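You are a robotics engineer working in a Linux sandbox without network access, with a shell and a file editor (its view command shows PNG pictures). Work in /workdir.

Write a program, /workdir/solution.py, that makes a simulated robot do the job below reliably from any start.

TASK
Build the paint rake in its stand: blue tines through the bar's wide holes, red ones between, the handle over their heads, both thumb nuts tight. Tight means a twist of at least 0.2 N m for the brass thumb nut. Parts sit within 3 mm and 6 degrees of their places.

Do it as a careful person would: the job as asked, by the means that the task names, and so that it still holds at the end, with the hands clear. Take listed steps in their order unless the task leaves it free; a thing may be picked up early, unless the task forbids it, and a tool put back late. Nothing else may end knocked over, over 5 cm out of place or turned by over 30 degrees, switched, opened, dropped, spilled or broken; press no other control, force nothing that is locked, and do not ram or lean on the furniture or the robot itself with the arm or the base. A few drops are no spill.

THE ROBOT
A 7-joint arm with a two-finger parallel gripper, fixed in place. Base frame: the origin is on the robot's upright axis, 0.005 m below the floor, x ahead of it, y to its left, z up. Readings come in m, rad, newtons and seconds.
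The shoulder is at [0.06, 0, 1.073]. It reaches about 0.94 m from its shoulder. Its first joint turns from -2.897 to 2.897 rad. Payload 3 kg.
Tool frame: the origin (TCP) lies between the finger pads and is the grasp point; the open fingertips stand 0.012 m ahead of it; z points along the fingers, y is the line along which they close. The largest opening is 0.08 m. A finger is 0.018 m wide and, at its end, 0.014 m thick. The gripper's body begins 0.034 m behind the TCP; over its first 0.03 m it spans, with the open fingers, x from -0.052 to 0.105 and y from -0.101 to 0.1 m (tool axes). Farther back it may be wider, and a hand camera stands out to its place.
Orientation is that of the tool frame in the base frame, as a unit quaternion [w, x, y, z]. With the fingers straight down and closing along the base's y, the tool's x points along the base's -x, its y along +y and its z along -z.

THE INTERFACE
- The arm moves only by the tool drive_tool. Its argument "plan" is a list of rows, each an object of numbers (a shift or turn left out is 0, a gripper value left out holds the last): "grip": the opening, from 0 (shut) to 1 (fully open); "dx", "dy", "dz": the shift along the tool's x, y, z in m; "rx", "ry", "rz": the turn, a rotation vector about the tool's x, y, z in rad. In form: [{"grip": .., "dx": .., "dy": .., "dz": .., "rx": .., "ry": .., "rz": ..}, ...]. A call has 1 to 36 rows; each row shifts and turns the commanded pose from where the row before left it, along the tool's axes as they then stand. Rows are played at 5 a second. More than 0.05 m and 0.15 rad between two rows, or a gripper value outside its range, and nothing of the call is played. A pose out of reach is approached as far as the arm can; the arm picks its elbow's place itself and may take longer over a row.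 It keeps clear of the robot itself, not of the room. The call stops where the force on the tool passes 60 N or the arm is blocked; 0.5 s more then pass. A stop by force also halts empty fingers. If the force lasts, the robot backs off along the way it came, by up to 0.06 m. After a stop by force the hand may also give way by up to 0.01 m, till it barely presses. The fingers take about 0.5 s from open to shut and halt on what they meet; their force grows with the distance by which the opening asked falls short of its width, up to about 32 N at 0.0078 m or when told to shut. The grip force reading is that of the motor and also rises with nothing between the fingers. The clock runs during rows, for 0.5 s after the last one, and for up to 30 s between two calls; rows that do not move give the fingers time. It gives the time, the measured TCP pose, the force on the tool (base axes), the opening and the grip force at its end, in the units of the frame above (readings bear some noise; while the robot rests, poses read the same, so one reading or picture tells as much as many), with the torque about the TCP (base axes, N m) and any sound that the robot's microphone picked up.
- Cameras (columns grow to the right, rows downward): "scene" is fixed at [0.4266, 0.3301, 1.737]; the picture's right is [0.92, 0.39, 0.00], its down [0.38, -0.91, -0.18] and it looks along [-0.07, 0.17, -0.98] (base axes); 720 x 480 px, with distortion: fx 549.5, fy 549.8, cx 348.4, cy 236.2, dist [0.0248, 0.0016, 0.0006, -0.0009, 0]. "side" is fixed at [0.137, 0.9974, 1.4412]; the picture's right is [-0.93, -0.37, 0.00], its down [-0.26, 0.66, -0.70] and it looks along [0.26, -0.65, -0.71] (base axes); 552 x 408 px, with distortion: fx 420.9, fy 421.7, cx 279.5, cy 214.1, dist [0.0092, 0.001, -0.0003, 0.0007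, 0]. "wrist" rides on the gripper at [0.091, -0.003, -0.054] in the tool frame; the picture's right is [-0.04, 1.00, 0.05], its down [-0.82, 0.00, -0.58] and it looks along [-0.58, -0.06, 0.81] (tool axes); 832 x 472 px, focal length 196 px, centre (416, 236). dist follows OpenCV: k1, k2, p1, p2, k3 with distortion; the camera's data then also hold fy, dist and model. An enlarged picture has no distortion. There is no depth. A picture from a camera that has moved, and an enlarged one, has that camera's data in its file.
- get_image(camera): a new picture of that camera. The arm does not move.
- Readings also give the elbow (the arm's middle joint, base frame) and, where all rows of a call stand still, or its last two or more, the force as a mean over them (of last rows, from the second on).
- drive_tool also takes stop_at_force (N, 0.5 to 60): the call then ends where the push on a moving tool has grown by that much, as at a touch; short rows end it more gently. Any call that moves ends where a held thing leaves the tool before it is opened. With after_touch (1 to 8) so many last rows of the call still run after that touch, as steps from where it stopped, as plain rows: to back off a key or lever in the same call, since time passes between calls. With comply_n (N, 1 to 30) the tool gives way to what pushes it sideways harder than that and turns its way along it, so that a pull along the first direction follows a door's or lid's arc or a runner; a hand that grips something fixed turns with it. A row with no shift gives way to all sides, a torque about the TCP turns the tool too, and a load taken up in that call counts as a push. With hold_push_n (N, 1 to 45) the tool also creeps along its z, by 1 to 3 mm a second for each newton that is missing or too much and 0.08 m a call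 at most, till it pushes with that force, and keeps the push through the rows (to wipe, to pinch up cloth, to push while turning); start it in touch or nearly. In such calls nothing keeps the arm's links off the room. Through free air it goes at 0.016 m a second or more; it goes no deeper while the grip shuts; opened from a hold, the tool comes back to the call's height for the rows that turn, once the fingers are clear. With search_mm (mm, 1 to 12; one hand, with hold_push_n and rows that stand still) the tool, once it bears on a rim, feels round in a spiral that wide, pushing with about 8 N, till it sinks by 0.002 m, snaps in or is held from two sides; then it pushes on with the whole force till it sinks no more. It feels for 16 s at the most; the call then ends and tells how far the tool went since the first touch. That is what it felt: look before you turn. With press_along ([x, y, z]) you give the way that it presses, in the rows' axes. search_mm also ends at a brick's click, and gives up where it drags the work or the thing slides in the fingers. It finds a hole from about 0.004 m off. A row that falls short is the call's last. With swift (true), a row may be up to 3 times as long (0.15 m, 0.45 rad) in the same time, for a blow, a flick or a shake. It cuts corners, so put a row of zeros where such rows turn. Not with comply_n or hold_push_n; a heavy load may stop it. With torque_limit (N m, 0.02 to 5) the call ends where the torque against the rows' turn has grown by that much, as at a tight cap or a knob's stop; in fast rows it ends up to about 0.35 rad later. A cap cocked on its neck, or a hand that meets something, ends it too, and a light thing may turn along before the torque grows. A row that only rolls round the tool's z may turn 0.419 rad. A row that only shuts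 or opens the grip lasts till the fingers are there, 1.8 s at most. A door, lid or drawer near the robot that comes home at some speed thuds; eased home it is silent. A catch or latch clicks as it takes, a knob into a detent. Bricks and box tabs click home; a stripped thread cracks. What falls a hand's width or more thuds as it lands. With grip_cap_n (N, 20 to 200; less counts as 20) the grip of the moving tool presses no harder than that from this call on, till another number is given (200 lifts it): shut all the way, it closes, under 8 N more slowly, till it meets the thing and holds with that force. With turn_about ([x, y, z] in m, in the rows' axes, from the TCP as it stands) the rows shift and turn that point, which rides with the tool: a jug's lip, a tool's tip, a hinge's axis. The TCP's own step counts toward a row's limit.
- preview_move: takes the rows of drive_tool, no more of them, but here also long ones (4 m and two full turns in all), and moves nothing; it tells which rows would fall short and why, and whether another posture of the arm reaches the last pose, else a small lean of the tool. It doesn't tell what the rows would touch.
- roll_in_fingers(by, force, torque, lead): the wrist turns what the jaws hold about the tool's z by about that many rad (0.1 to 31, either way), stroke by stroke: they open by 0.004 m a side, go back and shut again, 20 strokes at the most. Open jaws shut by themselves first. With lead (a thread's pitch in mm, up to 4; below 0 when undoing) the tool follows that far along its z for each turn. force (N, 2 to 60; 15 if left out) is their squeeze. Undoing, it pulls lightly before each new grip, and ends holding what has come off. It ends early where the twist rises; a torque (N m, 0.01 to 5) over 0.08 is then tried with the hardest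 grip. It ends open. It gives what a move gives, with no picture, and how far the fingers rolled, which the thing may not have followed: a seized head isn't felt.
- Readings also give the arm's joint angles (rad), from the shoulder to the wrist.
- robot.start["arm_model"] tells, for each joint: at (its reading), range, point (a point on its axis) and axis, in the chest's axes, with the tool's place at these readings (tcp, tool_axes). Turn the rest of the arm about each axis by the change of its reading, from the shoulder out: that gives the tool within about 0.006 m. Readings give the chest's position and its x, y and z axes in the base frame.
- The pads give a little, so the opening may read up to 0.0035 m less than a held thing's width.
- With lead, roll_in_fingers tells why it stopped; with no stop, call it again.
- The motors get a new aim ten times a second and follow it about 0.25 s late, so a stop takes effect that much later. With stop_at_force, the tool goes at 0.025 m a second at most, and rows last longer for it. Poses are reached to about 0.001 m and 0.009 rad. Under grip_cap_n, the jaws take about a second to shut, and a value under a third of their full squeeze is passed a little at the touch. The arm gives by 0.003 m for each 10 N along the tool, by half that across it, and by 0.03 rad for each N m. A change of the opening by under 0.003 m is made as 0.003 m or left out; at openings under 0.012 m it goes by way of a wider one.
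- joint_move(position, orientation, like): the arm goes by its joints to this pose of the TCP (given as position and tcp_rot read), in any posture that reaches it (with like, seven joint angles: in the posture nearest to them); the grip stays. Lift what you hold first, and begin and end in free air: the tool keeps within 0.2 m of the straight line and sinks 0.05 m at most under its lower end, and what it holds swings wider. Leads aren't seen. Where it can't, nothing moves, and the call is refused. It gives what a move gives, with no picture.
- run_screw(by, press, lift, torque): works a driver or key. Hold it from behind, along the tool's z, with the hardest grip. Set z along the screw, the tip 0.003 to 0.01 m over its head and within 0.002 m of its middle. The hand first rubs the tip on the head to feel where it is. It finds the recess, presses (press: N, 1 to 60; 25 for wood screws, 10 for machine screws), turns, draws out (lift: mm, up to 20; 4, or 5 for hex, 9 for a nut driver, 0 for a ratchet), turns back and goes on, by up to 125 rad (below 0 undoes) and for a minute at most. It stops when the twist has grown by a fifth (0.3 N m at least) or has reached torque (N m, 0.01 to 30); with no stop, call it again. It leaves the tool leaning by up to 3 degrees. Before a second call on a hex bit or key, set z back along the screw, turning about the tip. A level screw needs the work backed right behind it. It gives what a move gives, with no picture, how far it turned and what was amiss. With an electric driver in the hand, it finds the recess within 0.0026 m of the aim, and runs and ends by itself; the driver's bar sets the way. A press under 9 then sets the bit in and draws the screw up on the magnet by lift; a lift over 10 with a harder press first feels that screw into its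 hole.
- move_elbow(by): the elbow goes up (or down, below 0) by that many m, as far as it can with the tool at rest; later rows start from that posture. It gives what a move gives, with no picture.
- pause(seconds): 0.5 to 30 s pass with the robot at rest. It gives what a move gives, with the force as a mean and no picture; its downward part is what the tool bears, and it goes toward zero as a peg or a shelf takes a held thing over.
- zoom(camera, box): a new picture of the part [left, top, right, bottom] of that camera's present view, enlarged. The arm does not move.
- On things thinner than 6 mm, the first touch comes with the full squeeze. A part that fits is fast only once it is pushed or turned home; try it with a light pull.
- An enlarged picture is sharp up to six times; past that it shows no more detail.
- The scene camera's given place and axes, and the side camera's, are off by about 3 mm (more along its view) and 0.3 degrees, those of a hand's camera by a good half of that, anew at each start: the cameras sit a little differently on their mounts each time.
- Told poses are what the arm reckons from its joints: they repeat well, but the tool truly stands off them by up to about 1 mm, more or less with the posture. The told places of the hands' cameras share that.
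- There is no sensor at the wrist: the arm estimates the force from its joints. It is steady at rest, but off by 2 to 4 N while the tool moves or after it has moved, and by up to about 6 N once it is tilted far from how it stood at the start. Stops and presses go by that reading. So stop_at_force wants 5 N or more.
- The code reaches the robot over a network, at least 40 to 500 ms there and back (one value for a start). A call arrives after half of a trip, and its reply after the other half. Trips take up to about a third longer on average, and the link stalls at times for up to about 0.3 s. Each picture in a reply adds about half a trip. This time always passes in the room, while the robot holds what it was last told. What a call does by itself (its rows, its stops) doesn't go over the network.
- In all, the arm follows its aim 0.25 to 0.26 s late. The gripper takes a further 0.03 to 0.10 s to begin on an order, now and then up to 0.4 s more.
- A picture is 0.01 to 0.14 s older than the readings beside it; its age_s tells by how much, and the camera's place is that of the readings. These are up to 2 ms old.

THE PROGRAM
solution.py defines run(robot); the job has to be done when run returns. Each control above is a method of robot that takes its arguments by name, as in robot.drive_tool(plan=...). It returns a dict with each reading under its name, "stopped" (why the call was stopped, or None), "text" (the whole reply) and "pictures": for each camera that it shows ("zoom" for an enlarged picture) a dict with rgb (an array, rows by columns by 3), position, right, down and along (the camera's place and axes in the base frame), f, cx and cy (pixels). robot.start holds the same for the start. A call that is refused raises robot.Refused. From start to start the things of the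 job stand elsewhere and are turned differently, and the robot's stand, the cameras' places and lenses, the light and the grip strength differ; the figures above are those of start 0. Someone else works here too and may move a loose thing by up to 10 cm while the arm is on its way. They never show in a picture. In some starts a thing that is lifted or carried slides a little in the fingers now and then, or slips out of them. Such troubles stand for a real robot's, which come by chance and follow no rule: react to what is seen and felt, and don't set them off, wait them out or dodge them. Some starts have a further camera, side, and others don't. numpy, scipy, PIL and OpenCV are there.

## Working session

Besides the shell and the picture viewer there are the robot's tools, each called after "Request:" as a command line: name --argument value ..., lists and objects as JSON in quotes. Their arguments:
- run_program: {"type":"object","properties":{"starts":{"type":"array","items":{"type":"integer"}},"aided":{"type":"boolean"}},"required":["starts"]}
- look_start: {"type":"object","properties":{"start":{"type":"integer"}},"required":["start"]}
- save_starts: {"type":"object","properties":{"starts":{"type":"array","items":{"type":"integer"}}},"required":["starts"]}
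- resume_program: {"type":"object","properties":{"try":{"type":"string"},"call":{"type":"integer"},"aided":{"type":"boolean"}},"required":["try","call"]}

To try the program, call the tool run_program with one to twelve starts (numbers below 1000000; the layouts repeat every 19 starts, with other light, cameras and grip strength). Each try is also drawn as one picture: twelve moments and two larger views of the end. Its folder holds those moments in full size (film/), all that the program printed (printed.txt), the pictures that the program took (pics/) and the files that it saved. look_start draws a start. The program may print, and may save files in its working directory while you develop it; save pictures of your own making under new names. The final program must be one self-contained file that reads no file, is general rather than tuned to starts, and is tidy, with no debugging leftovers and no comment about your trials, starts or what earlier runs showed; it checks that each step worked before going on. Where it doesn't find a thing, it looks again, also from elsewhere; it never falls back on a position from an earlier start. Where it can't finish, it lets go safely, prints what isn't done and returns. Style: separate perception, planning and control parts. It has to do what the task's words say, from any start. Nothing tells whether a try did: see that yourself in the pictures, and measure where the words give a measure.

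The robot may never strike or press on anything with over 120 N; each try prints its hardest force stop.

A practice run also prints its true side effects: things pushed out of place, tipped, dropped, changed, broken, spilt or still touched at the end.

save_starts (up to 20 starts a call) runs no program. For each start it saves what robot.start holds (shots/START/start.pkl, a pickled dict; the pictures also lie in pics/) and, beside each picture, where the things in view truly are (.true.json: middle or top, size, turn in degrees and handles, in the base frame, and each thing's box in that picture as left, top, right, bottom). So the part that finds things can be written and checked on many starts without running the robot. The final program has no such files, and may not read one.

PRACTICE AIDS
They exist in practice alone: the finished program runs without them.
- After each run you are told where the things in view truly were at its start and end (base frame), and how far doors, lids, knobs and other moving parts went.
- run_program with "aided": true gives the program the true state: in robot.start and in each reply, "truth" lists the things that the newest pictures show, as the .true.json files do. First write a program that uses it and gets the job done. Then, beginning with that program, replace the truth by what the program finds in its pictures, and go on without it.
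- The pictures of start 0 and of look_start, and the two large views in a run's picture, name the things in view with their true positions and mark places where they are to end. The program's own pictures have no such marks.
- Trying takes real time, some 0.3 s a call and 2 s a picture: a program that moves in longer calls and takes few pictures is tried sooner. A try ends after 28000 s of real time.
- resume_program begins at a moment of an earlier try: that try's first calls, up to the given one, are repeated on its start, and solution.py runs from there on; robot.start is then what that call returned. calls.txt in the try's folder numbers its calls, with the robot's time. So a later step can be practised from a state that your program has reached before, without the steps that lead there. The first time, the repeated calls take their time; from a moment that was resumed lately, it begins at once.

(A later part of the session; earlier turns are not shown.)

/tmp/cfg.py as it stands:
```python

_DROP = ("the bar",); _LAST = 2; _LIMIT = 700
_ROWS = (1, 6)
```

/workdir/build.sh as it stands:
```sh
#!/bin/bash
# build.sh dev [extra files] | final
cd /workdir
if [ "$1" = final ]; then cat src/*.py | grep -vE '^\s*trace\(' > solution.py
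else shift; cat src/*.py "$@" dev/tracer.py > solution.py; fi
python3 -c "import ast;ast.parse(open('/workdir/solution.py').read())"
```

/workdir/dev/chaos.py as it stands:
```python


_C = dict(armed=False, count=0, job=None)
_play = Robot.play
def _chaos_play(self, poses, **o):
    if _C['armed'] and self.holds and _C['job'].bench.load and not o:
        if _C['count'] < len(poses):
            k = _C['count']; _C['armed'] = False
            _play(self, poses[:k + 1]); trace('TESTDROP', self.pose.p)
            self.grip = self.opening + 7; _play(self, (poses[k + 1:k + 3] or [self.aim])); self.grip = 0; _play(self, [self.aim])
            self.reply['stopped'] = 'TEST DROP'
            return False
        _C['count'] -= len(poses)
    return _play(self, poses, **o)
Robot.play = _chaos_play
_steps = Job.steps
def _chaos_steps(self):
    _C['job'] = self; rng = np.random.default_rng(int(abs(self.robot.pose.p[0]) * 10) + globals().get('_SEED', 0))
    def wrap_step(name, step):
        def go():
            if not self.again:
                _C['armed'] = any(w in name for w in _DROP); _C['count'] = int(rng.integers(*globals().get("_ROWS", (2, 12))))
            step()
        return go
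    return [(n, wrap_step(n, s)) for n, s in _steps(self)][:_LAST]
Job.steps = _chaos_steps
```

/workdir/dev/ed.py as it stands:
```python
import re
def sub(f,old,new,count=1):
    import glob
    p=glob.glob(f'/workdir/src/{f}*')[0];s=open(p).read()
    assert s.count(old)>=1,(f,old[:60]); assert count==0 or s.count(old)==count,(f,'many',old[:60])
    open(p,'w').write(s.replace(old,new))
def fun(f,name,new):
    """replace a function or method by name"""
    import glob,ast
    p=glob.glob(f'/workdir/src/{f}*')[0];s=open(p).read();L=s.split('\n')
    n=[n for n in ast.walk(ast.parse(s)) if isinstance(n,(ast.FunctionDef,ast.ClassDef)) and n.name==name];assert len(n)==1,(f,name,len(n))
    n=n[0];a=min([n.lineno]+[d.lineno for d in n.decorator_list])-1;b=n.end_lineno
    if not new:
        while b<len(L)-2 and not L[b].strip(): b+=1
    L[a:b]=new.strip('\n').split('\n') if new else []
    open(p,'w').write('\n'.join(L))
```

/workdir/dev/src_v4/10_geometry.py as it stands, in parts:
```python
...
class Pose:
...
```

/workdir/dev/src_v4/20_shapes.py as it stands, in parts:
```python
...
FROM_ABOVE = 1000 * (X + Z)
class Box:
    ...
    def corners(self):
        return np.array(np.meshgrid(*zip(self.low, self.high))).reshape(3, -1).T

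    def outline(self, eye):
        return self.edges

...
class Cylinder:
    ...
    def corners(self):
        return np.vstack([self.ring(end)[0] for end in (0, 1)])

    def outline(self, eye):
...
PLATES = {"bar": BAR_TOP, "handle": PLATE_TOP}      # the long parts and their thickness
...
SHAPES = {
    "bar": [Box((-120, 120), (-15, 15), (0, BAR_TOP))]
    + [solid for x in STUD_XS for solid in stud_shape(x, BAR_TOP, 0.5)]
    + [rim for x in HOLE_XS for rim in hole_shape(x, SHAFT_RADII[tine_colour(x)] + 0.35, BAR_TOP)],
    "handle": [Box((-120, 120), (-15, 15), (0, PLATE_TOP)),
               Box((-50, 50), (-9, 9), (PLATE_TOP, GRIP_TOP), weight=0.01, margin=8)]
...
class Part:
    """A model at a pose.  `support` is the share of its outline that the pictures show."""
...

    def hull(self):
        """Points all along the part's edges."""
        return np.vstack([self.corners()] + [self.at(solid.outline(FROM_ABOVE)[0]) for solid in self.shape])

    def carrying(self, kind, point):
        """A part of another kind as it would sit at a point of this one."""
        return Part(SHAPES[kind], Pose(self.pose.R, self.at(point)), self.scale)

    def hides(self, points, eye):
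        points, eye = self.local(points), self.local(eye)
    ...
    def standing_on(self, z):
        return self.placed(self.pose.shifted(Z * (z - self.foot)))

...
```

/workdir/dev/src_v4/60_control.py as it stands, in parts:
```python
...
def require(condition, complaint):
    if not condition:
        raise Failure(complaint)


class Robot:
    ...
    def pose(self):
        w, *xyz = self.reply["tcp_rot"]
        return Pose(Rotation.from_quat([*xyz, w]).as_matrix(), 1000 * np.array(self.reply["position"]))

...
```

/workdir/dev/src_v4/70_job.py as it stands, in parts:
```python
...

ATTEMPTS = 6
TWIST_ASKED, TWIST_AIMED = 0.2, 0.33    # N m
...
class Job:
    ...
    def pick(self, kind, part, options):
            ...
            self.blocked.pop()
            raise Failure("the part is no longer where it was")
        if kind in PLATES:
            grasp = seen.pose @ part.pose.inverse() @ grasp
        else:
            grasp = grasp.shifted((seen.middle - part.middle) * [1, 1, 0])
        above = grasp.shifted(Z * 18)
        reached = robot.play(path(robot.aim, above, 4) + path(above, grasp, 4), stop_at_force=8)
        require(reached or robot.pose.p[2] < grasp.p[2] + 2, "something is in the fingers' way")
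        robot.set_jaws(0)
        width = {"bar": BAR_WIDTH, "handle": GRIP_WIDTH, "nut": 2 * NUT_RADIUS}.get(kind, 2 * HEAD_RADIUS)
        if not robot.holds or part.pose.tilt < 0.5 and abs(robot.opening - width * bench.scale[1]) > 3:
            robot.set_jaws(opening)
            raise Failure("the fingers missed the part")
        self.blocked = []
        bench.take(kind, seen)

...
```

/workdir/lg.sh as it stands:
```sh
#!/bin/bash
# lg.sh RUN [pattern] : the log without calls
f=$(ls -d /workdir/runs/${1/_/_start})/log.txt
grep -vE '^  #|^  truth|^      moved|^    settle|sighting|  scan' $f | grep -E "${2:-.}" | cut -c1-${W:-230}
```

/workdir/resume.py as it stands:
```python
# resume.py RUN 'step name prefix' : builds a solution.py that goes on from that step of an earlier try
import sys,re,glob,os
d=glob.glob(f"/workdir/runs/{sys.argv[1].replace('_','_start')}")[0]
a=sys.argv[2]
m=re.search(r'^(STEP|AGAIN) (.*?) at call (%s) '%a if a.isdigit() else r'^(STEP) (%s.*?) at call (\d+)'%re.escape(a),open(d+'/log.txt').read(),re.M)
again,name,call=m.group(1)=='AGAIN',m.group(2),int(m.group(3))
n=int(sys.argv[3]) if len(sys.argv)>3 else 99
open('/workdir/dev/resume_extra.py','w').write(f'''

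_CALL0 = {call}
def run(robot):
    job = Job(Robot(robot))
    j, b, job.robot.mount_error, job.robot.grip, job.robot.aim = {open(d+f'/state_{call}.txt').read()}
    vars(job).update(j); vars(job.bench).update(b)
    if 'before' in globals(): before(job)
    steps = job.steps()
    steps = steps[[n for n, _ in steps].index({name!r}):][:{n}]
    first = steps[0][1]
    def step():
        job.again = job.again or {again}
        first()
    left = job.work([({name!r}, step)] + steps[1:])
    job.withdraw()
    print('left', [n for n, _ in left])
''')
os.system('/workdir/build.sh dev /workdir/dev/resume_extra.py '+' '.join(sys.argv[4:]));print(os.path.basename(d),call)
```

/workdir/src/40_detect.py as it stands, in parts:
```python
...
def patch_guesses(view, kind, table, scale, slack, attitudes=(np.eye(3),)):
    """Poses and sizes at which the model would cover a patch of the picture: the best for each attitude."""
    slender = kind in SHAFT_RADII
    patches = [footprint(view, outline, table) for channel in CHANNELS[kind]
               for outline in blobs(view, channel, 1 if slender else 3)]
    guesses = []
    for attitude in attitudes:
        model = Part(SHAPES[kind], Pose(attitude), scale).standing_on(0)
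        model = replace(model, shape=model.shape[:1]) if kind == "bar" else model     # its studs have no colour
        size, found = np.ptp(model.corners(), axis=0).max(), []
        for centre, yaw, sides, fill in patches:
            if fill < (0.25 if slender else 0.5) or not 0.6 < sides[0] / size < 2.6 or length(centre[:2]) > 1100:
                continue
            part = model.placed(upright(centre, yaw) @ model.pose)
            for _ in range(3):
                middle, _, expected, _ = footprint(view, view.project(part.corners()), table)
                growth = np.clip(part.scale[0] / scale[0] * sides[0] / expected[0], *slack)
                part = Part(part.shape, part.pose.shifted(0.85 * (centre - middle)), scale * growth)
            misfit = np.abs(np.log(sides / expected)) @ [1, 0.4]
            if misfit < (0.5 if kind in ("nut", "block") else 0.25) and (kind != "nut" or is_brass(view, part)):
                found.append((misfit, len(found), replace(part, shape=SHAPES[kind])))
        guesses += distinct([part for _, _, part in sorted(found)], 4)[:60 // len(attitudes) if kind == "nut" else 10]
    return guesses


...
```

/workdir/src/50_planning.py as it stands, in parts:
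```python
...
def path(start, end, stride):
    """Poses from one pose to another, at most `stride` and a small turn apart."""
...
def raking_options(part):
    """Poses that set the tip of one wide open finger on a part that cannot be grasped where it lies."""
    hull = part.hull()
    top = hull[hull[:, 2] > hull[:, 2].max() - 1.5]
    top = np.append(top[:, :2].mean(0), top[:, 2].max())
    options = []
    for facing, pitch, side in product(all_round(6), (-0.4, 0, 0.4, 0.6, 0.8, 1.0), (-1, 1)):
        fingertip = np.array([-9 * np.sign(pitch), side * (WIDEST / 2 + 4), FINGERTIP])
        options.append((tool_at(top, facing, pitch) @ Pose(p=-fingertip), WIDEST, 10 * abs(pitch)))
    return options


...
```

View /workdir/v/m1.png

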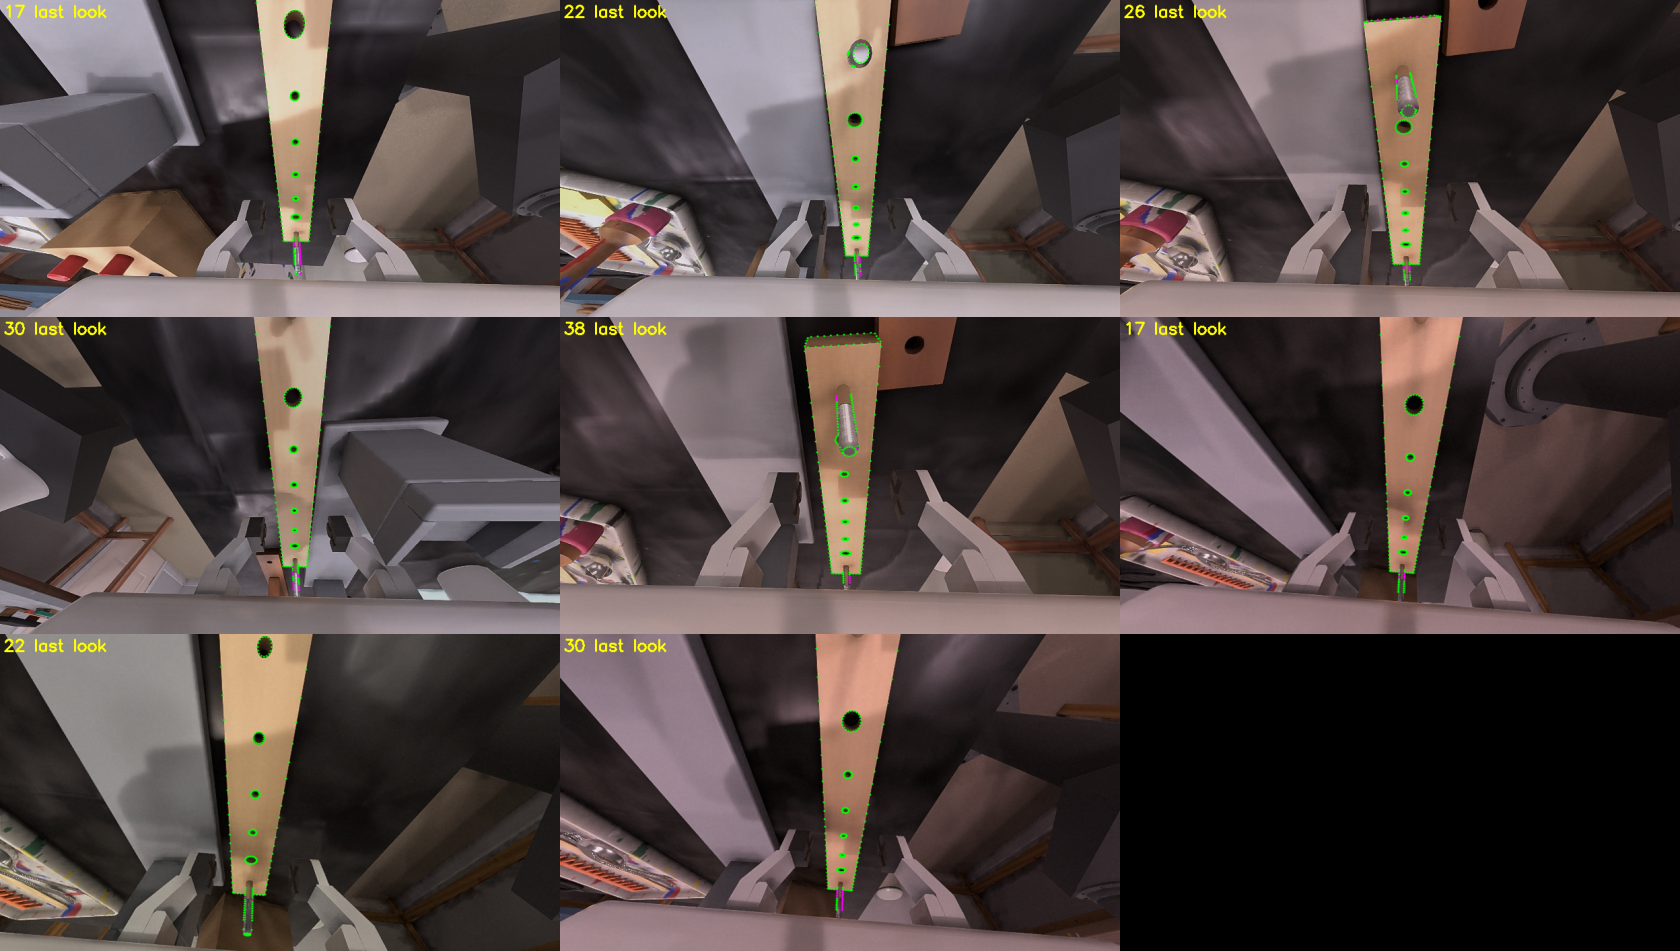

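```bash
cd /workdir && python3 - <<'E'
import sys;sys.path.insert(0,'dev')
from ed import *
fun('20','hull','''
    def hull(self):
        """Points all along the part's edges and across its main face."""
        edges = [solid.outline(FROM_ABOVE)[0] for solid in self.shape]
        return np.vstack([self.corners(), *map(self.at, edges + [edges[0] * (1, share, 1) for share in (0.2, 0.6)])])

    def without_studs(self):
        return replace(self, shape=self.shape[:1]) if self.shape is SHAPES["bar"] else self
''')
sub('40','''        model = Part(SHAPES[kind], Pose(attitude), scale).standing_on(0)
        model = replace(model, shape=model.shape[:1]) if kind == "bar" else model     # its studs have no colour
''','''        model = Part(SHAPES[kind], Pose(attitude), scale).standing_on(0).without_studs()
''')
sub('50','''    hull = part.hull()
''','''    hull = part.without_studs().hull()
''')
sub('70','''        require(reached or robot.pose.p[2] < grasp.p[2] + 2, "something is in the fingers' way")
''','''        require(reached or robot.pose.p[2] < grasp.p[2] + (8 if kind in PLATES else 2), "the fingers' way is blocked")
''')
E
grep -n "AGAIN" runs/023_start24/log.txt | head -1; grep -n "AGAIN" runs/023_start25/log.txt | head -1; python3 resume.py 023_24 $(grep -m1 -oP "AGAIN.*at call \K\d+" runs/023_start24/log.txt) 1
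```

```text
68:AGAIN the bar in the stand at call 41 real 46 cpu 9
69:AGAIN the bar in the stand at call 41 real 42 cpu 10
023_start24 41
```

Request:
resume_program --try "023_start24" --call 41 --aided true

```text
start 24: the program ran to its end; ended at 159 s after 47 calls; force stops 0; side effects: none; picture: runs/024_start24/film.png
truly, at the start (base frame, m): grey rake stand middle [0.48, 0.446, 0.887], turned -40.0 degrees; rake bar middle [0.311, 0.455, 0.878], turned -36.0 degrees; broad blue tine middle [0.31, 0.618, 0.889], turned -84.0 degrees; fine red tine middle [0.277, 0.639, 0.889], turned -28.0 degrees; fine red tine middle [0.343, 0.597, 0.889], turned -67.0 degrees; fine red tine middle [0.333, 0.654, 0.889], turned 125.0 degrees; fine red tine middle [0.366, 0.633, 0.889], turned -167.0 degrees; broad blue tine middle [0.3, 0.675, 0.889], turned 71.0 degrees; rake handle middle [0.541, 0.295, 0.874], turned -37.0 degrees; brass thumb nut middle [0.678, 0.351, 0.86], turned -25.0 degrees; brass thumb nut middle [0.619, 0.328, 0.86], turned 3.0 degrees; tine block middle [0.322, 0.636, 0.879], turned -33.0 degrees
truly, at the end (base frame, m): grey rake stand middle [0.48, 0.446, 0.887], turned -40.0 degrees; rake bar middle [0.48, 0.446, 0.937], turned -40.0 degrees; broad blue tine middle [0.31, 0.618, 0.889], turned -84.0 degrees; fine red tine middle [0.277, 0.639, 0.889], turned -28.0 degrees; fine red tine middle [0.343, 0.597, 0.889], turned -67.0 degrees; fine red tine middle [0.333, 0.654, 0.889], turned 125.0 degrees; fine red tine middle [0.366, 0.633, 0.889], turned -167.0 degrees; broad blue tine middle [0.3, 0.675, 0.889], turned 71.0 degrees; rake handle middle [0.532, 0.277, 0.874], turned -27.0 degrees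; brass thumb nut middle [0.678, 0.351, 0.86], turned -25.0 degrees; brass thumb nut middle [0.619, 0.328, 0.86], turned 3.0 degrees; white-tipped stir stick middle [0.666, 0.547, 0.919], turned 112.0 degrees; white paint cup middle [0.672, 0.53, 0.899], turned -88.0 degrees; rubber dabber middle [0.515, 0.654, 0.902], turned -65.0 degrees; tine block middle [0.322, 0.636, 0.879], turned -33.0 degrees; plastic paint spreader middle [0.591, 0.696, 0.861], turned -63.0 degrees
the bar in the stand: the fingers' way is blocked
the bar in the stand: the part could not be grasped where it lay and has been drawn aside
left []
```

```bash
cd /workdir && grep -vE "moved|settle" runs/024_start24/log.txt | cut -c1-220 | grep -v "^  truth" | head -50
```

```text
  #42 pause 0 {'seconds': 0.5} t 63.30 [423.2 466.4 999.2] F [0.9, -1.0, 1.1] Mz 0.01 open 0.00 46.90 q [-0.28  2.    0.07  0.95 -1.59]
STEP the bar in the stand at call 43 real 27 cpu 0
  #44 drive 14  t 67.30 [ 502.6  472.3 1016.4] F [-1.0, -2.0, 2.6] Mz -0.01 open 79.90 0.10 q [-0.46  1.74  0.2   1.07 -0.17]
  candidates stand [pic 1 rec 0] <stand [479.54 445.69 852.43] yaw 139.73 tilt 0.0 sup 0.65>
inspect stand [pic 1 rec 1] <stand [479.54 445.69 852.43] yaw 139.73 tilt 0.0 sup 0.65>
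  #46 drive 3  t 69.50 [ 469.   474.7 1017.4] F [-0.9, -0.8, 1.1] Mz 0.01 open 79.90 0.10 q [-0.45  1.83  0.15  1.03 -0.13]
  candidates bar [pic 2 rec 2] <bar [390.28 454.91 852.43] yaw 140.70 tilt 0.0 sup 1.00> <bar [369.18 472.2  852.43] yaw 140.72 tilt 0.0 sup 0.67>
inspect bar [pic 2 rec 3] <bar [390.28 454.91 852.43] yaw 140.70 tilt 0.0 sup 1.00> <bar [369.18 472.2  852.43] yaw 140.72 tilt 0.0 sup 0.67>
      option <[401.88 445.39 866.12] [169.52 -60.52   0.  ]> 45.18 stretch 473.48 room -6.11 cost 322.25
  #48 drive 14  t 75.20 [401.9 445.6 999.3] F [-0.3, -0.6, 3.0] Mz -0.04 open 44.90 0.10 q [-0.3   2.11  0.04  0.91 -1.56]
  #49 drive 11 {'stop_at_force': 15} t 80.00 [402.1 445.  893.9] F [0.6, -0.2, 2.9] Mz 0.07 open 44.90 0.10 q [-0.3   2.18  0.15  0.68 -1.65]
  last look [pic 3 rec 4] <bar [390.1  454.71 852.14] yaw 140.71 tilt 0.0 sup 0.97> [-0.18 -0.18 -0.44]
  #51 drive 8 {'stop_at_force': 8} t 82.40 [401.9 445.8 875.4] F [-0.1, -1.0, 3.0] Mz 0.08 open 44.90 0.10 q [-0.28  2.18  0.16  0.64 -1.66] STOP stopped in row 8: TOUCH
TROUBLE the bar in the stand the fingers' way is blocked
  #52 drive 6  t 84.20 [402.  445.9 875.5] F [-0.1, -1.2, 2.8] Mz 0.08 open 44.90 0.10 q [-0.28  2.18  0.16  0.64 -1.66]
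  #53 drive 9  t 86.60 [400.6 445.7 999.5] F [0.1, -0.2, 0.4] Mz -0.07 open 44.90 0.00 q [-0.28  2.11  0.05  0.91 -1.57]
AGAIN the bar in the stand at call 53 real 41 cpu 3
  #54 drive 14  t 90.20 [ 501.7  472.6 1017.7] F [-0.9, -1.6, 3.8] Mz -0.04 open 79.90 0.10 q [-0.46  1.74  0.19  1.07 -0.17]
  candidates stand [pic 4 rec 5] <stand [479.71 445.37 852.43] yaw 139.72 tilt 0.0 sup 0.65>
inspect stand [pic 4 rec 6] <stand [479.71 445.37 852.43] yaw 139.72 tilt 0.0 sup 0.65>
  #56 drive 5  t 92.80 [ 411.9  482.1 1016.9] F [0.9, -1.6, 1.7] Mz -0.02 open 79.90 0.10 q [-0.48  1.95  0.12  0.99 -0.02]
inspect bar [pic 5 rec 7] <bar [390.06 454.8  852.58] yaw 140.70 tilt 0.0 sup 0.99>
      option <[343.65 492.84 867.45] [165.16 -58.98  16.57]> 45.18 stretch 488.87 room -3.61 cost 315.07
      option <[348.23 441.24 879.47] [ 145.62 -105.8     0.  ]> 80 stretch 439.24 room 7.96 cost 6.02
  #58 drive 10  t 98.30 [347.6 441.7 999.9] F [0.1, -0.3, 2.6] Mz -0.02 open 79.90 0.10 q [-0.36  2.23  0.01  0.89 -0.9 ]
  #59 drive 10 {'stop_at_force': 15} t 102.70 [348.2 441.6 904.2] F [0.6, 0.0, 2.9] Mz 0.04 open 79.90 0.00 q [-0.38  2.3   0.12  0.65 -0.98]
  #60 drive 9 {'stop_at_force': 10} t 105.10 [347.9 441.9 879.4] F [0.2, -0.3, 5.3] Mz 0.02 open 80.10 0.00 q [-0.35  2.31  0.16  0.59 -1.01]
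  #61 drive 30 {'hold_push_n': 9, 'press_along': [-0.0, -0.0, 0.9999999999999999]} t 111.80 [348.8 383.2 879.3] F [-1.3, 1.7, 9.9] Mz 0.08 open 80.10 0.10 q [-0.38  2.48  0.11  0.52 -1.04]
  #62 drive 3  t 113.00 [349.6 381.7 900.5] F [-0.6, -1.0, 1.1] Mz 0.03 open 79.90 0.10 q [-0.39  2.47  0.07  0.58 -1.01]
TROUBLE the bar in the stand the part could not be grasped where it lay and has been drawn aside
  #63 drive 6  t 114.80 [349.5 381.8 900.5] F [-0.7, -1.0, 1.1] Mz 0.03 open 79.90 0.10 q [-0.39  2.47  0.07  0.58 -1.01]
  #64 drive 7  t 116.90 [349.7 382.  998.5] F [0.1, -0.3, 1.1] Mz -0.14 open 79.90 0.00 q [-0.37  2.4  -0.05  0.85 -0.92]
AGAIN the bar in the stand at call 64 real 64 cpu 7
  #65 drive 10  t 119.50 [ 503.   471.  1014.3] F [-0.3, -1.3, 1.6] Mz 0.16 open 79.90 0.10 q [-0.48  1.74  0.2   1.07 -0.17]
  candidates stand [pic 6 rec 8] <stand [479.79 445.56 852.43] yaw 139.73 tilt 0.0 sup 0.69>
inspect stand [pic 6 rec 9] <stand [479.79 445.56 852.43] yaw 139.73 tilt 0.0 sup 0.69>
  #67 drive 5  t 122.20 [ 413.2  481.9 1016.1] F [0.1, -1.9, 1.5] Mz 0.13 open 79.90 0.10 q [-0.43  1.95  0.12  1.   -0.02]
  candidates bar [pic 7 rec 10] <bar [392.11 400.12 852.43] yaw 145.00 tilt 0.0 sup 1.00>
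inspect bar [pic 7 rec 11] <bar [392.11 400.12 852.43] yaw 145.00 tilt 0.0 sup 1.00>
      option <[392.11 400.12 865.9 ] [171.67 -54.12   0.  ]> 45.18 stretch 431.99 room 17.26 cost 4.84
  #69 drive 14  t 127.60 [392.4 399.6 999.6] F [1.6, 0.1, 1.5] Mz 0.13 open 44.90 0.00 q [-0.32  2.26  0.01  0.88 -1.66]
  #70 drive 11 {'stop_at_force': 15} t 132.40 [392.2 399.7 894.1] F [0.3, 0.2, 3.4] Mz 0.07 open 44.90 0.00 q [-0.38  2.33  0.14  0.62 -1.75]
  last look [pic 8 rec 12] <bar [391.89 399.86 851.98] yaw 145.00 tilt 0.0 sup 0.97> [-0.22 -0.27 -0.38]
  #72 drive 8 {'stop_at_force': 8} t 134.80 [392.4 399.6 865.5] F [0.4, -0.2, 2.3] Mz 0.14 open 44.90 0.10 q [-0.35  2.33  0.18  0.56 -1.78]
  #73 drive 1  t 136.30 [392.  399.1 865.6] F [0.6, -0.6, 1.1] Mz 0.03 open 28.40 62.50 q [-0.35  2.33  0.18  0.56 -1.77]
  #74 drive 8  t 138.60 [ 480.5  445.2 1001.6] F [-0.3, -1.5, 0.3] Mz -0.09 open 28.40 62.00 q [-0.44  1.91  0.13  0.98 -1.72]
  #75 drive 6 {'stop_at_force': 15} t 141.30 [480.8 445.3 950.3] F [1.2, -0.7, 2.1] Mz 0.12 open 28.40 62.20 q [-0.4   1.95  0.17  0.87 -1.74]
  in hand [pic 9 rec 13] <bar [480.7  445.57 936.56] yaw 139.98 tilt 0.3 sup 0.99> [-0.55 -0.   13.62] [-0.76 -0.19 13.32] [-0.02 -0.03 -0.14]
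  #77 drive 3  t 142.70 [480.5 444.5 938.2] F [-0.9, -0.2, 1.4] Mz 0.19 open 28.40 61.50 q [-0.39  1.96  0.19  0.84 -1.75]
  #78 drive 3  t 144.00 [480.6 444.8 937. ] F [0.6, -0.5, 1.8] Mz 0.14 open 28.40 62.20 q [-0.39  1.96  0.19  0.84 -1.75]
```

```bash
cd /workdir && sed -i 's/^ATTEMPTS = 6/ATTEMPTS = 8/' src/70_job.py && printf '\n_DROP = ("the handle","first nut"); _LAST = 10; _LIMIT = 1800\n_ROWS = (1, 6)\n' > /tmp/cfg.py; ./build.sh dev /tmp/cfg.py dev/chaos.py
```

```text
(no output)
```

Request:
run_program --starts '[30,31,32,33,35,36]' --aided true

```text
start 30: the program ran to its end; ended at 438 s after 261 calls; force stops 0; side effects: none; picture: runs/025_start30/film.png
truly, at the start (base frame, m): grey rake stand middle [0.547, 0.351, 0.83], turned -42.0 degrees; rake bar middle [0.393, 0.306, 0.822], turned -62.0 degrees; broad blue tine middle [0.304, 0.491, 0.831], turned 0.0 degrees; fine red tine middle [0.283, 0.524, 0.831], turned -3.0 degrees; fine red tine middle [0.324, 0.457, 0.831], turned 19.0 degrees; fine red tine middle [0.34, 0.513, 0.831], turned 23.0 degrees; fine red tine middle [0.361, 0.48, 0.831], turned 1.0 degrees; broad blue tine middle [0.32, 0.547, 0.831], turned -8.0 degrees; rake handle middle [0.593, 0.081, 0.818], turned -44.0 degrees; brass thumb nut middle [0.497, 0.248, 0.806], turned -47.0 degrees; brass thumb nut middle [0.623, 0.151, 0.806], turned -79.0 degrees; tine block middle [0.322, 0.502, 0.823], turned -58.0 degrees; rubber dabber middle [0.539, 0.526, 0.842], turned -97.0 degrees
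truly, at the end (base frame, m): grey rake stand middle [0.547, 0.351, 0.83], turned -42.0 degrees; rake bar middle [0.547, 0.352, 0.874], turned -42.0 degrees; broad blue tine middle [0.496, 0.399, 0.849], turned -20.0 degrees; fine red tine middle [0.558, 0.342, 0.849], turned -43.0 degrees; fine red tine middle [0.517, 0.38, 0.849], turned -49.0 degrees; fine red tine middle [0.578, 0.324, 0.849], turned 23.0 degrees; fine red tine middle [0.537, 0.361, 0.849], turned 12.0 degrees; broad blue tine middle [0.599, 0.305, 0.849], turned -8.0 degrees; rake handle middle [0.548, 0.352, 0.895], turned -42.0 degrees; brass thumb nut middle [0.497, 0.248, 0.806], turned -47.0 degrees; brass thumb nut middle [0.62, 0.285, 0.891], turned 151.0 degrees; white-tipped stir stick middle [0.757, 0.299, 0.86], turned 149.0 degrees; white paint cup middle [0.771, 0.29, 0.842], turned -51.0 degrees; tall clear cup middle [0.753, 0.395, 0.857], turned -113.0 degrees; plastic paint spreader middle [0.616, 0.522, 0.807], turned -95.0 degrees; rubber dabber middle [0.539, 0.526, 0.842], turned -97.0 degrees
the handle: a move was cut short (TEST DROP)
the first nut: a move was cut short (TEST DROP)
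The rake is built and both nuts are tight.

start 31: the program ran to its end; ended at 670 s after 376 calls; force stops 0; side effects: none; picture: runs/025_start31/film.png
truly, at the start (base frame, m): grey rake stand middle [0.499, 0.602, 0.817], turned -39.0 degrees; rake bar middle [0.484, 0.467, 0.809], turned -27.0 degrees; broad blue tine middle [0.277, 0.674, 0.819], turned -31.0 degrees; fine red tine middle [0.258, 0.705, 0.819], turned -27.0 degrees; fine red tine middle [0.296, 0.643, 0.819], turned 165.0 degrees; fine red tine middle [0.311, 0.695, 0.819], turned -171.0 degrees; fine red tine middle [0.33, 0.664, 0.819], turned -67.0 degrees; broad blue tine middle [0.292, 0.726, 0.819], turned 43.0 degrees; rake handle middle [0.729, 0.353, 0.805], turned -52.0 degrees; brass thumb nut middle [0.712, 0.529, 0.791], turned 7.0 degrees; brass thumb nut middle [0.789, 0.477, 0.791], turned -46.0 degrees
truly, at the end (base frame, m): grey rake stand middle [0.499, 0.602, 0.817], turned -39.0 degrees; rake bar middle [0.5, 0.602, 0.866], turned -39.0 degrees; broad blue tine middle [0.45, 0.643, 0.839], turned -50.0 degrees; fine red tine middle [0.51, 0.594, 0.839], turned -74.0 degrees; fine red tine middle [0.47, 0.627, 0.839], turned 106.0 degrees; fine red tine middle [0.53, 0.579, 0.839], turned -162.0 degrees; fine red tine middle [0.49, 0.61, 0.839], turned -57.0 degrees; broad blue tine middle [0.55, 0.563, 0.839], turned 40.0 degrees; rake handle middle [0.639, 0.349, 0.795], turned 17.0 degrees; brass thumb nut middle [0.712, 0.529, 0.791], turned 7.0 degrees; brass thumb nut middle [0.789, 0.477, 0.791], turned -46.0 degrees; tine block middle [0.294, 0.685, 0.81], turned -59.0 degrees
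the handle: a move was cut short (TEST DROP)
the handle: the handle was not found
the handle: the handle was not found
the handle: the handle was not found
the handle: the handle was not found
the handle: the handle was not found
the handle: the handle was not found
the handle: the handle was not found
Not done: the handle, the first nut

start 32: the program ran to its end; ended at 658 s after 418 calls; force stops 0; side effects: rake handle on the floor; picture: runs/025_start32/film.png
truly, at the start (base frame, m): grey rake stand middle [0.345, 0.649, 0.716], turned -45.0 degrees; rake bar middle [0.278, 0.558, 0.709], turned -27.0 degrees; broad blue tine middle [0.123, 0.717, 0.717], turned -37.0 degrees; fine red tine middle [0.097, 0.742, 0.717], turned 85.0 degrees; fine red tine middle [0.148, 0.691, 0.717], turned -116.0 degrees; fine red tine middle [0.151, 0.745, 0.717], turned -32.0 degrees; fine red tine middle [0.176, 0.72, 0.717], turned 80.0 degrees; broad blue tine middle [0.125, 0.771, 0.717], turned -173.0 degrees; rake handle middle [0.498, 0.458, 0.705], turned -31.0 degrees; brass thumb nut middle [0.533, 0.602, 0.695], turned -49.0 degrees; brass thumb nut middle [0.481, 0.554, 0.695], turned -84.0 degrees; tine block middle [0.137, 0.731, 0.71], turned -45.0 degrees
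truly, at the end (base frame, m): grey rake stand middle [0.345, 0.649, 0.716], turned -45.0 degrees; rake bar middle [0.346, 0.649, 0.755], turned -46.0 degrees; broad blue tine middle [0.302, 0.695, 0.733], turned -37.0 degrees; fine red tine middle [0.356, 0.64, 0.733], turned 11.0 degrees; fine red tine middle [0.319, 0.676, 0.733], turned -55.0 degrees; fine red tine middle [0.373, 0.622, 0.733], turned -34.0 degrees; fine red tine middle [0.337, 0.658, 0.733], turned 80.0 degrees; broad blue tine middle [0.391, 0.604, 0.733], turned -173.0 degrees; rake handle middle [0.364, 0.294, 0.008], turned -174.0 degrees; brass thumb nut middle [0.533, 0.602, 0.695], turned -49.0 degrees; brass thumb nut middle [0.481, 0.554, 0.695], turned -84.0 degrees; tine block middle [0.137, 0.73, 0.71], turned -45.0 degrees
tine 2 (red): a move was cut short (stopped in row 4: the held thing left the tool; the commanded pose is now the measured one)
the handle: a move was cut short (TEST DROP)
the handle: the handle was not found
the handle: the handle was not found
the handle: the handle was not found
the handle: the handle was not found
the handle: the handle was not found
the handle: the handle was not found
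the handle: the handle was not found
Not done: the handle, the first nut

start 33: the program ran to its end; ended at 504 s after 290 calls; force stops 0; side effects: rake nut was dropped, not set down; picture: runs/025_start33/film.png
truly, at the start (base frame, m): grey rake stand middle [0.701, 0.316, 0.951], turned -68.0 degrees; rake bar middle [0.581, 0.252, 0.942], turned -55.0 degrees; broad blue tine middle [0.55, 0.512, 0.953], turned -175.0 degrees; fine red tine middle [0.517, 0.538, 0.953], turned 109.0 degrees; fine red tine middle [0.582, 0.485, 0.953], turned 106.0 degrees; fine red tine middle [0.578, 0.547, 0.953], turned -74.0 degrees; fine red tine middle [0.611, 0.521, 0.953], turned 66.0 degrees; broad blue tine middle [0.546, 0.573, 0.953], turned 105.0 degrees; rake handle middle [0.82, 0.001, 0.937], turned -38.0 degrees; brass thumb nut middle [0.847, 0.187, 0.921], turned -44.0 degrees; brass thumb nut middle [0.891, 0.118, 0.921], turned -75.0 degrees
truly, at the end (base frame, m): grey rake stand middle [0.701, 0.316, 0.951], turned -68.0 degrees; rake bar middle [0.701, 0.317, 1.007], turned -68.0 degrees; broad blue tine middle [0.673, 0.385, 0.976], turned -167.0 degrees; fine red tine middle [0.684, 0.358, 0.976], turned 139.0 degrees; fine red tine middle [0.695, 0.331, 0.976], turned 135.0 degrees; fine red tine middle [0.706, 0.304, 0.976], turned -74.0 degrees; fine red tine middle [0.717, 0.277, 0.976], turned 85.0 degrees; broad blue tine middle [0.728, 0.25, 0.976], turned 99.0 degrees; rake handle middle [0.7, 0.317, 1.033], turned 112.0 degrees; brass thumb nut middle [0.74, 0.221, 1.028], turned 171.0 degrees; brass thumb nut middle [0.888, 0.117, 0.921], turned -75.0 degrees; white-tipped stir stick middle [0.921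, 0.353, 0.99], turned 166.0 degrees; white paint cup middle [0.94, 0.348, 0.967], turned -34.0 degrees; rubber dabber middle [0.805, 0.485, 0.96], turned -49.0 degrees; tine block middle [0.564, 0.529, 0.943], turned -39.0 degrees; teaspoon middle [0.709, 0.583, 0.926], turned -45.0 degrees
the handle: a move was cut short (TEST DROP)
the first nut: a move was cut short (TEST DROP)
The rake is built and both nuts are tight.

start 35: the program ran to its end; ended at 722 s after 415 calls; force stops 0; side effects: rake handle was dropped, not set down; picture: runs/025_start35/film.png
truly, at the start (base frame, m): grey rake stand middle [0.594, 0.247, 0.817], turned -66.0 degrees; rake bar middle [0.485, 0.236, 0.809], turned -63.0 degrees; broad blue tine middle [0.458, 0.507, 0.819], turned -70.0 degrees; fine red tine middle [0.432, 0.538, 0.819], turned 46.0 degrees; fine red tine middle [0.485, 0.475, 0.819], turned 20.0 degrees; fine red tine middle [0.493, 0.536, 0.819], turned -177.0 degrees; fine red tine middle [0.52, 0.504, 0.819], turned -43.0 degrees; broad blue tine middle [0.466, 0.567, 0.819], turned 139.0 degrees; rake handle middle [0.648, 0.008, 0.805], turned -55.0 degrees; brass thumb nut middle [0.74, 0.114, 0.792], turned -24.0 degrees; brass thumb nut middle [0.712, 0.212, 0.792], turned -66.0 degrees; tine block middle [0.476, 0.521, 0.81], turned -50.0 degrees
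truly, at the end (base frame, m): grey rake stand middle [0.594, 0.247, 0.817], turned -66.0 degrees; rake bar middle [0.594, 0.247, 0.864], turned -65.0 degrees; broad blue tine middle [0.564, 0.312, 0.838], turned -53.0 degrees; fine red tine middle [0.588, 0.26, 0.838], turned 86.0 degrees; fine red tine middle [0.577, 0.286, 0.838], turned 61.0 degrees; fine red tine middle [0.612, 0.207, 0.838], turned -171.0 degrees; fine red tine middle [0.6, 0.234, 0.838], turned -41.0 degrees; broad blue tine middle [0.624, 0.182, 0.838], turned 144.0 degrees; rake handle middle [0.575, 0.101, 0.798], turned -51.0 degrees; brass thumb nut middle [0.74, 0.114, 0.792], turned -24.0 degrees; brass thumb nut middle [0.712, 0.212, 0.792], turned -66.0 degrees; tine block middle [0.478, 0.522, 0.81], turned -50.0 degrees
the handle: a move was cut short (TEST DROP)
the handle: the handle was not found
the handle: the handle was not found
the handle: the handle was not found
the handle: the handle was not found
the handle: the handle was not found
the handle: the handle was not found
the handle: the handle was not found
Not done: the handle, the first nut

start 36: the program ran to its end; ended at 484 s after 256 calls; force stops 0; side effects: none; picture: runs/025_start36/film.png
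truly, at the start (base frame, m): grey rake stand middle [0.572, 0.514, 0.829], turned -36.0 degrees; rake bar middle [0.39, 0.499, 0.821], turned -43.0 degrees; broad blue tine middle [0.344, 0.657, 0.831], turned 156.0 degrees; fine red tine middle [0.319, 0.69, 0.831], turned -171.0 degrees; fine red tine middle [0.368, 0.623, 0.831], turned -139.0 degrees; fine red tine middle [0.381, 0.684, 0.831], turned 129.0 degrees; fine red tine middle [0.405, 0.65, 0.831], turned -137.0 degrees; broad blue tine middle [0.356, 0.717, 0.831], turned -30.0 degrees; rake handle middle [0.69, 0.227, 0.817], turned -30.0 degrees; brass thumb nut middle [0.733, 0.382, 0.803], turned 108.0 degrees; brass thumb nut middle [0.685, 0.354, 0.803], turned -67.0 degrees
truly, at the end (base frame, m): grey rake stand middle [0.572, 0.514, 0.829], turned -36.0 degrees; rake bar middle [0.572, 0.514, 0.877], turned -37.0 degrees; broad blue tine middle [0.513, 0.558, 0.85], turned 132.0 degrees; fine red tine middle [0.584, 0.506, 0.85], turned 128.0 degrees; fine red tine middle [0.537, 0.54, 0.85], turned 180.0 degrees; fine red tine middle [0.607, 0.488, 0.85], turned 128.0 degrees; fine red tine middle [0.56, 0.523, 0.85], turned -109.0 degrees; broad blue tine middle [0.63, 0.471, 0.85], turned -49.0 degrees; rake handle middle [0.572, 0.514, 0.899], turned -37.0 degrees; brass thumb nut middle [0.733, 0.382, 0.803], turned 108.0 degrees; brass thumb nut middle [0.655, 0.452, 0.896], turned 13.0 degrees; white-tipped stir stick middle [0.719, 0.559, 0.865], turned 157.0 degrees; white paint cup middle [0.736, 0.552, 0.844], turned -43.0 degrees; tall clear cup middle [0.826, 0.63, 0.855], turned -99.0 degrees; rubber dabber middle [0.573, 0.662, 0.836], turned -49.0 degrees; plastic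 paint spreader middle [0.64, 0.728, 0.804], turned -47.0 degrees
the handle: a move was cut short (TEST DROP)
the first nut: a move was cut short (TEST DROP)
The rake is built and both nuts are tight.
```

```bash
cd /workdir && for s in 30 31 32 33 35 36; do echo == $s; W=200 ./lg.sh 025_$s | grep -A3 -B1 TESTDROP | cut -c1-170;  grep -E "^  truth" runs/025_start$s/log.txt | grep -o "('rake handle[^)]*)[^)]*)" | head -6; done
```

```text
== 30
  last look [pic 43 rec 51] <handle [593.34  81.26 797.92] yaw 136.26 tilt 0.0 sup 0.94> [-0.71 -0.01 -0.2 ]
TESTDROP [604.2  70.4 939.2]
TROUBLE the handle a move was cut short (TEST DROP)
AGAIN the handle at call 169 real 186 cpu 11
  track stand [pic 44 rec 52] <stand [547.75 350.94 798.01] yaw 137.74 tilt 0.0 sup 0.69>
--
  last look [pic 51 rec 63] <nut [623.39 150.67 799.11] yaw -0.00 tilt 0.0 sup 0.93> [-0.38  0.14 -0.08]
TESTDROP [624.1 176.8 947.1]
TROUBLE the first nut a move was cut short (TEST DROP)
AGAIN the first nut at call 203 real 227 cpu 13
  track stand [pic 52 rec 64] <stand [547.6  351.47 797.96] yaw 137.64 tilt 0.0 sup 0.66>
('rake handle', (0.593, 0.081, 0.818), -44.0, 0)
('rake handle', (0.593, 0.081, 0.931), -44.0, 0)
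('rake handle', (0.593, 0.082, 0.818), -44.0, 0)
('rake handle', (0.548, 0.351, 0.952), -42.0, 0)
('rake handle', (0.549, 0.351, 0.93), -43.0, 0)
('rake handle', (0.549, 0.35, 0.919), -42.0, 0)
== 31
  last look [pic 44 rec 53] <handle [729.62 353.64 784.83] yaw 127.89 tilt 0.0 sup 1.00> [0.03 0.68 0.01]
TESTDROP [739.  341.1 935.9]
TROUBLE the handle a move was cut short (TEST DROP)
AGAIN the handle at call 176 real 190 cpu 12
  track stand [pic 45 rec 54] <stand [500.1  601.96 784.8 ] yaw 141.33 tilt 0.0 sup 0.79>
('rake handle', (0.729, 0.353, 0.805), -52.0, 0)
('rake handle', (0.729, 0.354, 0.805), -52.0, 0)
('rake handle', (0.729, 0.353, 0.926), -52.0, 0)
('rake handle', (0.676, 0.315, 0.805), -32.0, 180)
('rake handle', (0.642, 0.352, 0.939), 30.0, 148)
('rake handle', (0.641, 0.352, 0.819), 30.0, 148)
== 32
  last look [pic 49 rec 65] <handle [498.21 457.4  688.37] yaw 149.48 tilt 0.0 sup 1.00> [-0.34 -0.77 -0.26]
TESTDROP [467.5 504.  818.9]
TROUBLE the handle a move was cut short (TEST DROP)
AGAIN the handle at call 191 real 191 cpu 11
  track stand [pic 50 rec 66] <stand [346.12 649.16 689.1 ] yaw 134.60 tilt 0.0 sup 0.76>
('rake handle', (0.498, 0.458, 0.705), -31.0, 0)
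('rake handle', (0.498, 0.458, 0.705), -30.0, 0)
('rake handle', (0.455, 0.512, 0.809), -35.0, 0)
('rake handle', (0.45, 0.391, 0.701), 6.0, 100)
('rake handle', (0.364, 0.294, 0.008), -174.0, 0)
== 33
  last look [pic 44 rec 51] <handle [820.37   1.29 912.03] yaw 141.86 tilt 0.0 sup 0.92> [-0.19 -0.16  0.05]
TESTDROP [ 807.8   10.7 1048.4]
TROUBLE the handle a move was cut short (TEST DROP)
AGAIN the handle at call 170 real 179 cpu 11
  track stand [pic 45 rec 52] <stand [700.71 315.77 912.28] yaw 112.30 tilt 0.0 sup 0.69>
--
      option <[622.05 192.57 927.57] [  0.   162.86   0.  ]> 37.50 stretch 453.07 room 57.61 cost 0.11
TESTDROP [ 888.1  116.8 1038.5]
TROUBLE the first nut a move was cut short (TEST DROP)
AGAIN the first nut at call 206 real 228 cpu 16
  track stand [pic 53 rec 64] <stand [700.55 315.96 912.34] yaw 112.29 tilt 0.0 sup 0.70>
('rake handle', (0.82, 0.001, 0.937), -38.0, 0)
('rake handle', (0.82, 0.001, 0.937), -39.0, 0)
('rake handle', (0.82, 0.001, 1.04), -38.0, 0)
('rake handle', (0.822, 0.001, 0.937), -39.0, 0)
('rake handle', (0.822, 0.0, 0.937), -39.0, 0)
('rake handle', (0.701, 0.317, 1.088), 112.0, 0)
== 35
  last look [pic 43 rec 51] <handle [647.85   9.41 784.69] yaw 124.99 tilt 0.0 sup 0.98> [-0.42  0.15 -0.15]
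TESTDROP [632.5  98.4 933. ]
TROUBLE the handle a move was cut short (TEST DROP)
AGAIN the handle at call 166 real 188 cpu 11
  track stand [pic 44 rec 52] <stand [593.96 248.27 785.35] yaw 114.37 tilt 0.0 sup 0.73>
('rake handle', (0.648, 0.008, 0.805), -55.0, 0)
('rake handle', (0.625, 0.11, 0.924), -60.0, 0)
('rake handle', (0.575, 0.101, 0.798), -51.0, 101)
== 36
  last look [pic 43 rec 51] <handle [690.18 226.64 795.01] yaw 150.18 tilt 0.0 sup 0.98> [-0.24 -0.19 -0.05]
TESTDROP [702.7 219.6 944. ]
TROUBLE the handle a move was cut short (TEST DROP)
AGAIN the handle at call 170 real 204 cpu 11
  track stand [pic 44 rec 52] <stand [571.46 513.92 795.18] yaw 143.60 tilt 0.0 sup 0.70>
--
  last look [pic 51 rec 63] <nut [685.1  354.11 795.74] yaw 30.62 tilt 0.0 sup 0.97> [-0.23  0.08  0.02]
TESTDROP [684.6 353.4 937.3]
TROUBLE the first nut a move was cut short (TEST DROP)
AGAIN the first nut at call 203 real 252 cpu 13
  track stand [pic 52 rec 64] <stand [571.44 514.06 795.41] yaw 143.59 tilt 0.0 sup 0.69>
('rake handle', (0.69, 0.227, 0.817), -30.0, 0)
('rake handle', (0.69, 0.226, 0.817), -30.0, 0)
('rake handle', (0.69, 0.227, 0.937), -30.0, 0)
('rake handle', (0.652, 0.307, 0.817), -32.0, 0)
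('rake handle', (0.573, 0.514, 0.946), -36.0, 0)
('rake handle', (0.573, 0.514, 0.938), -36.0, 0)
```

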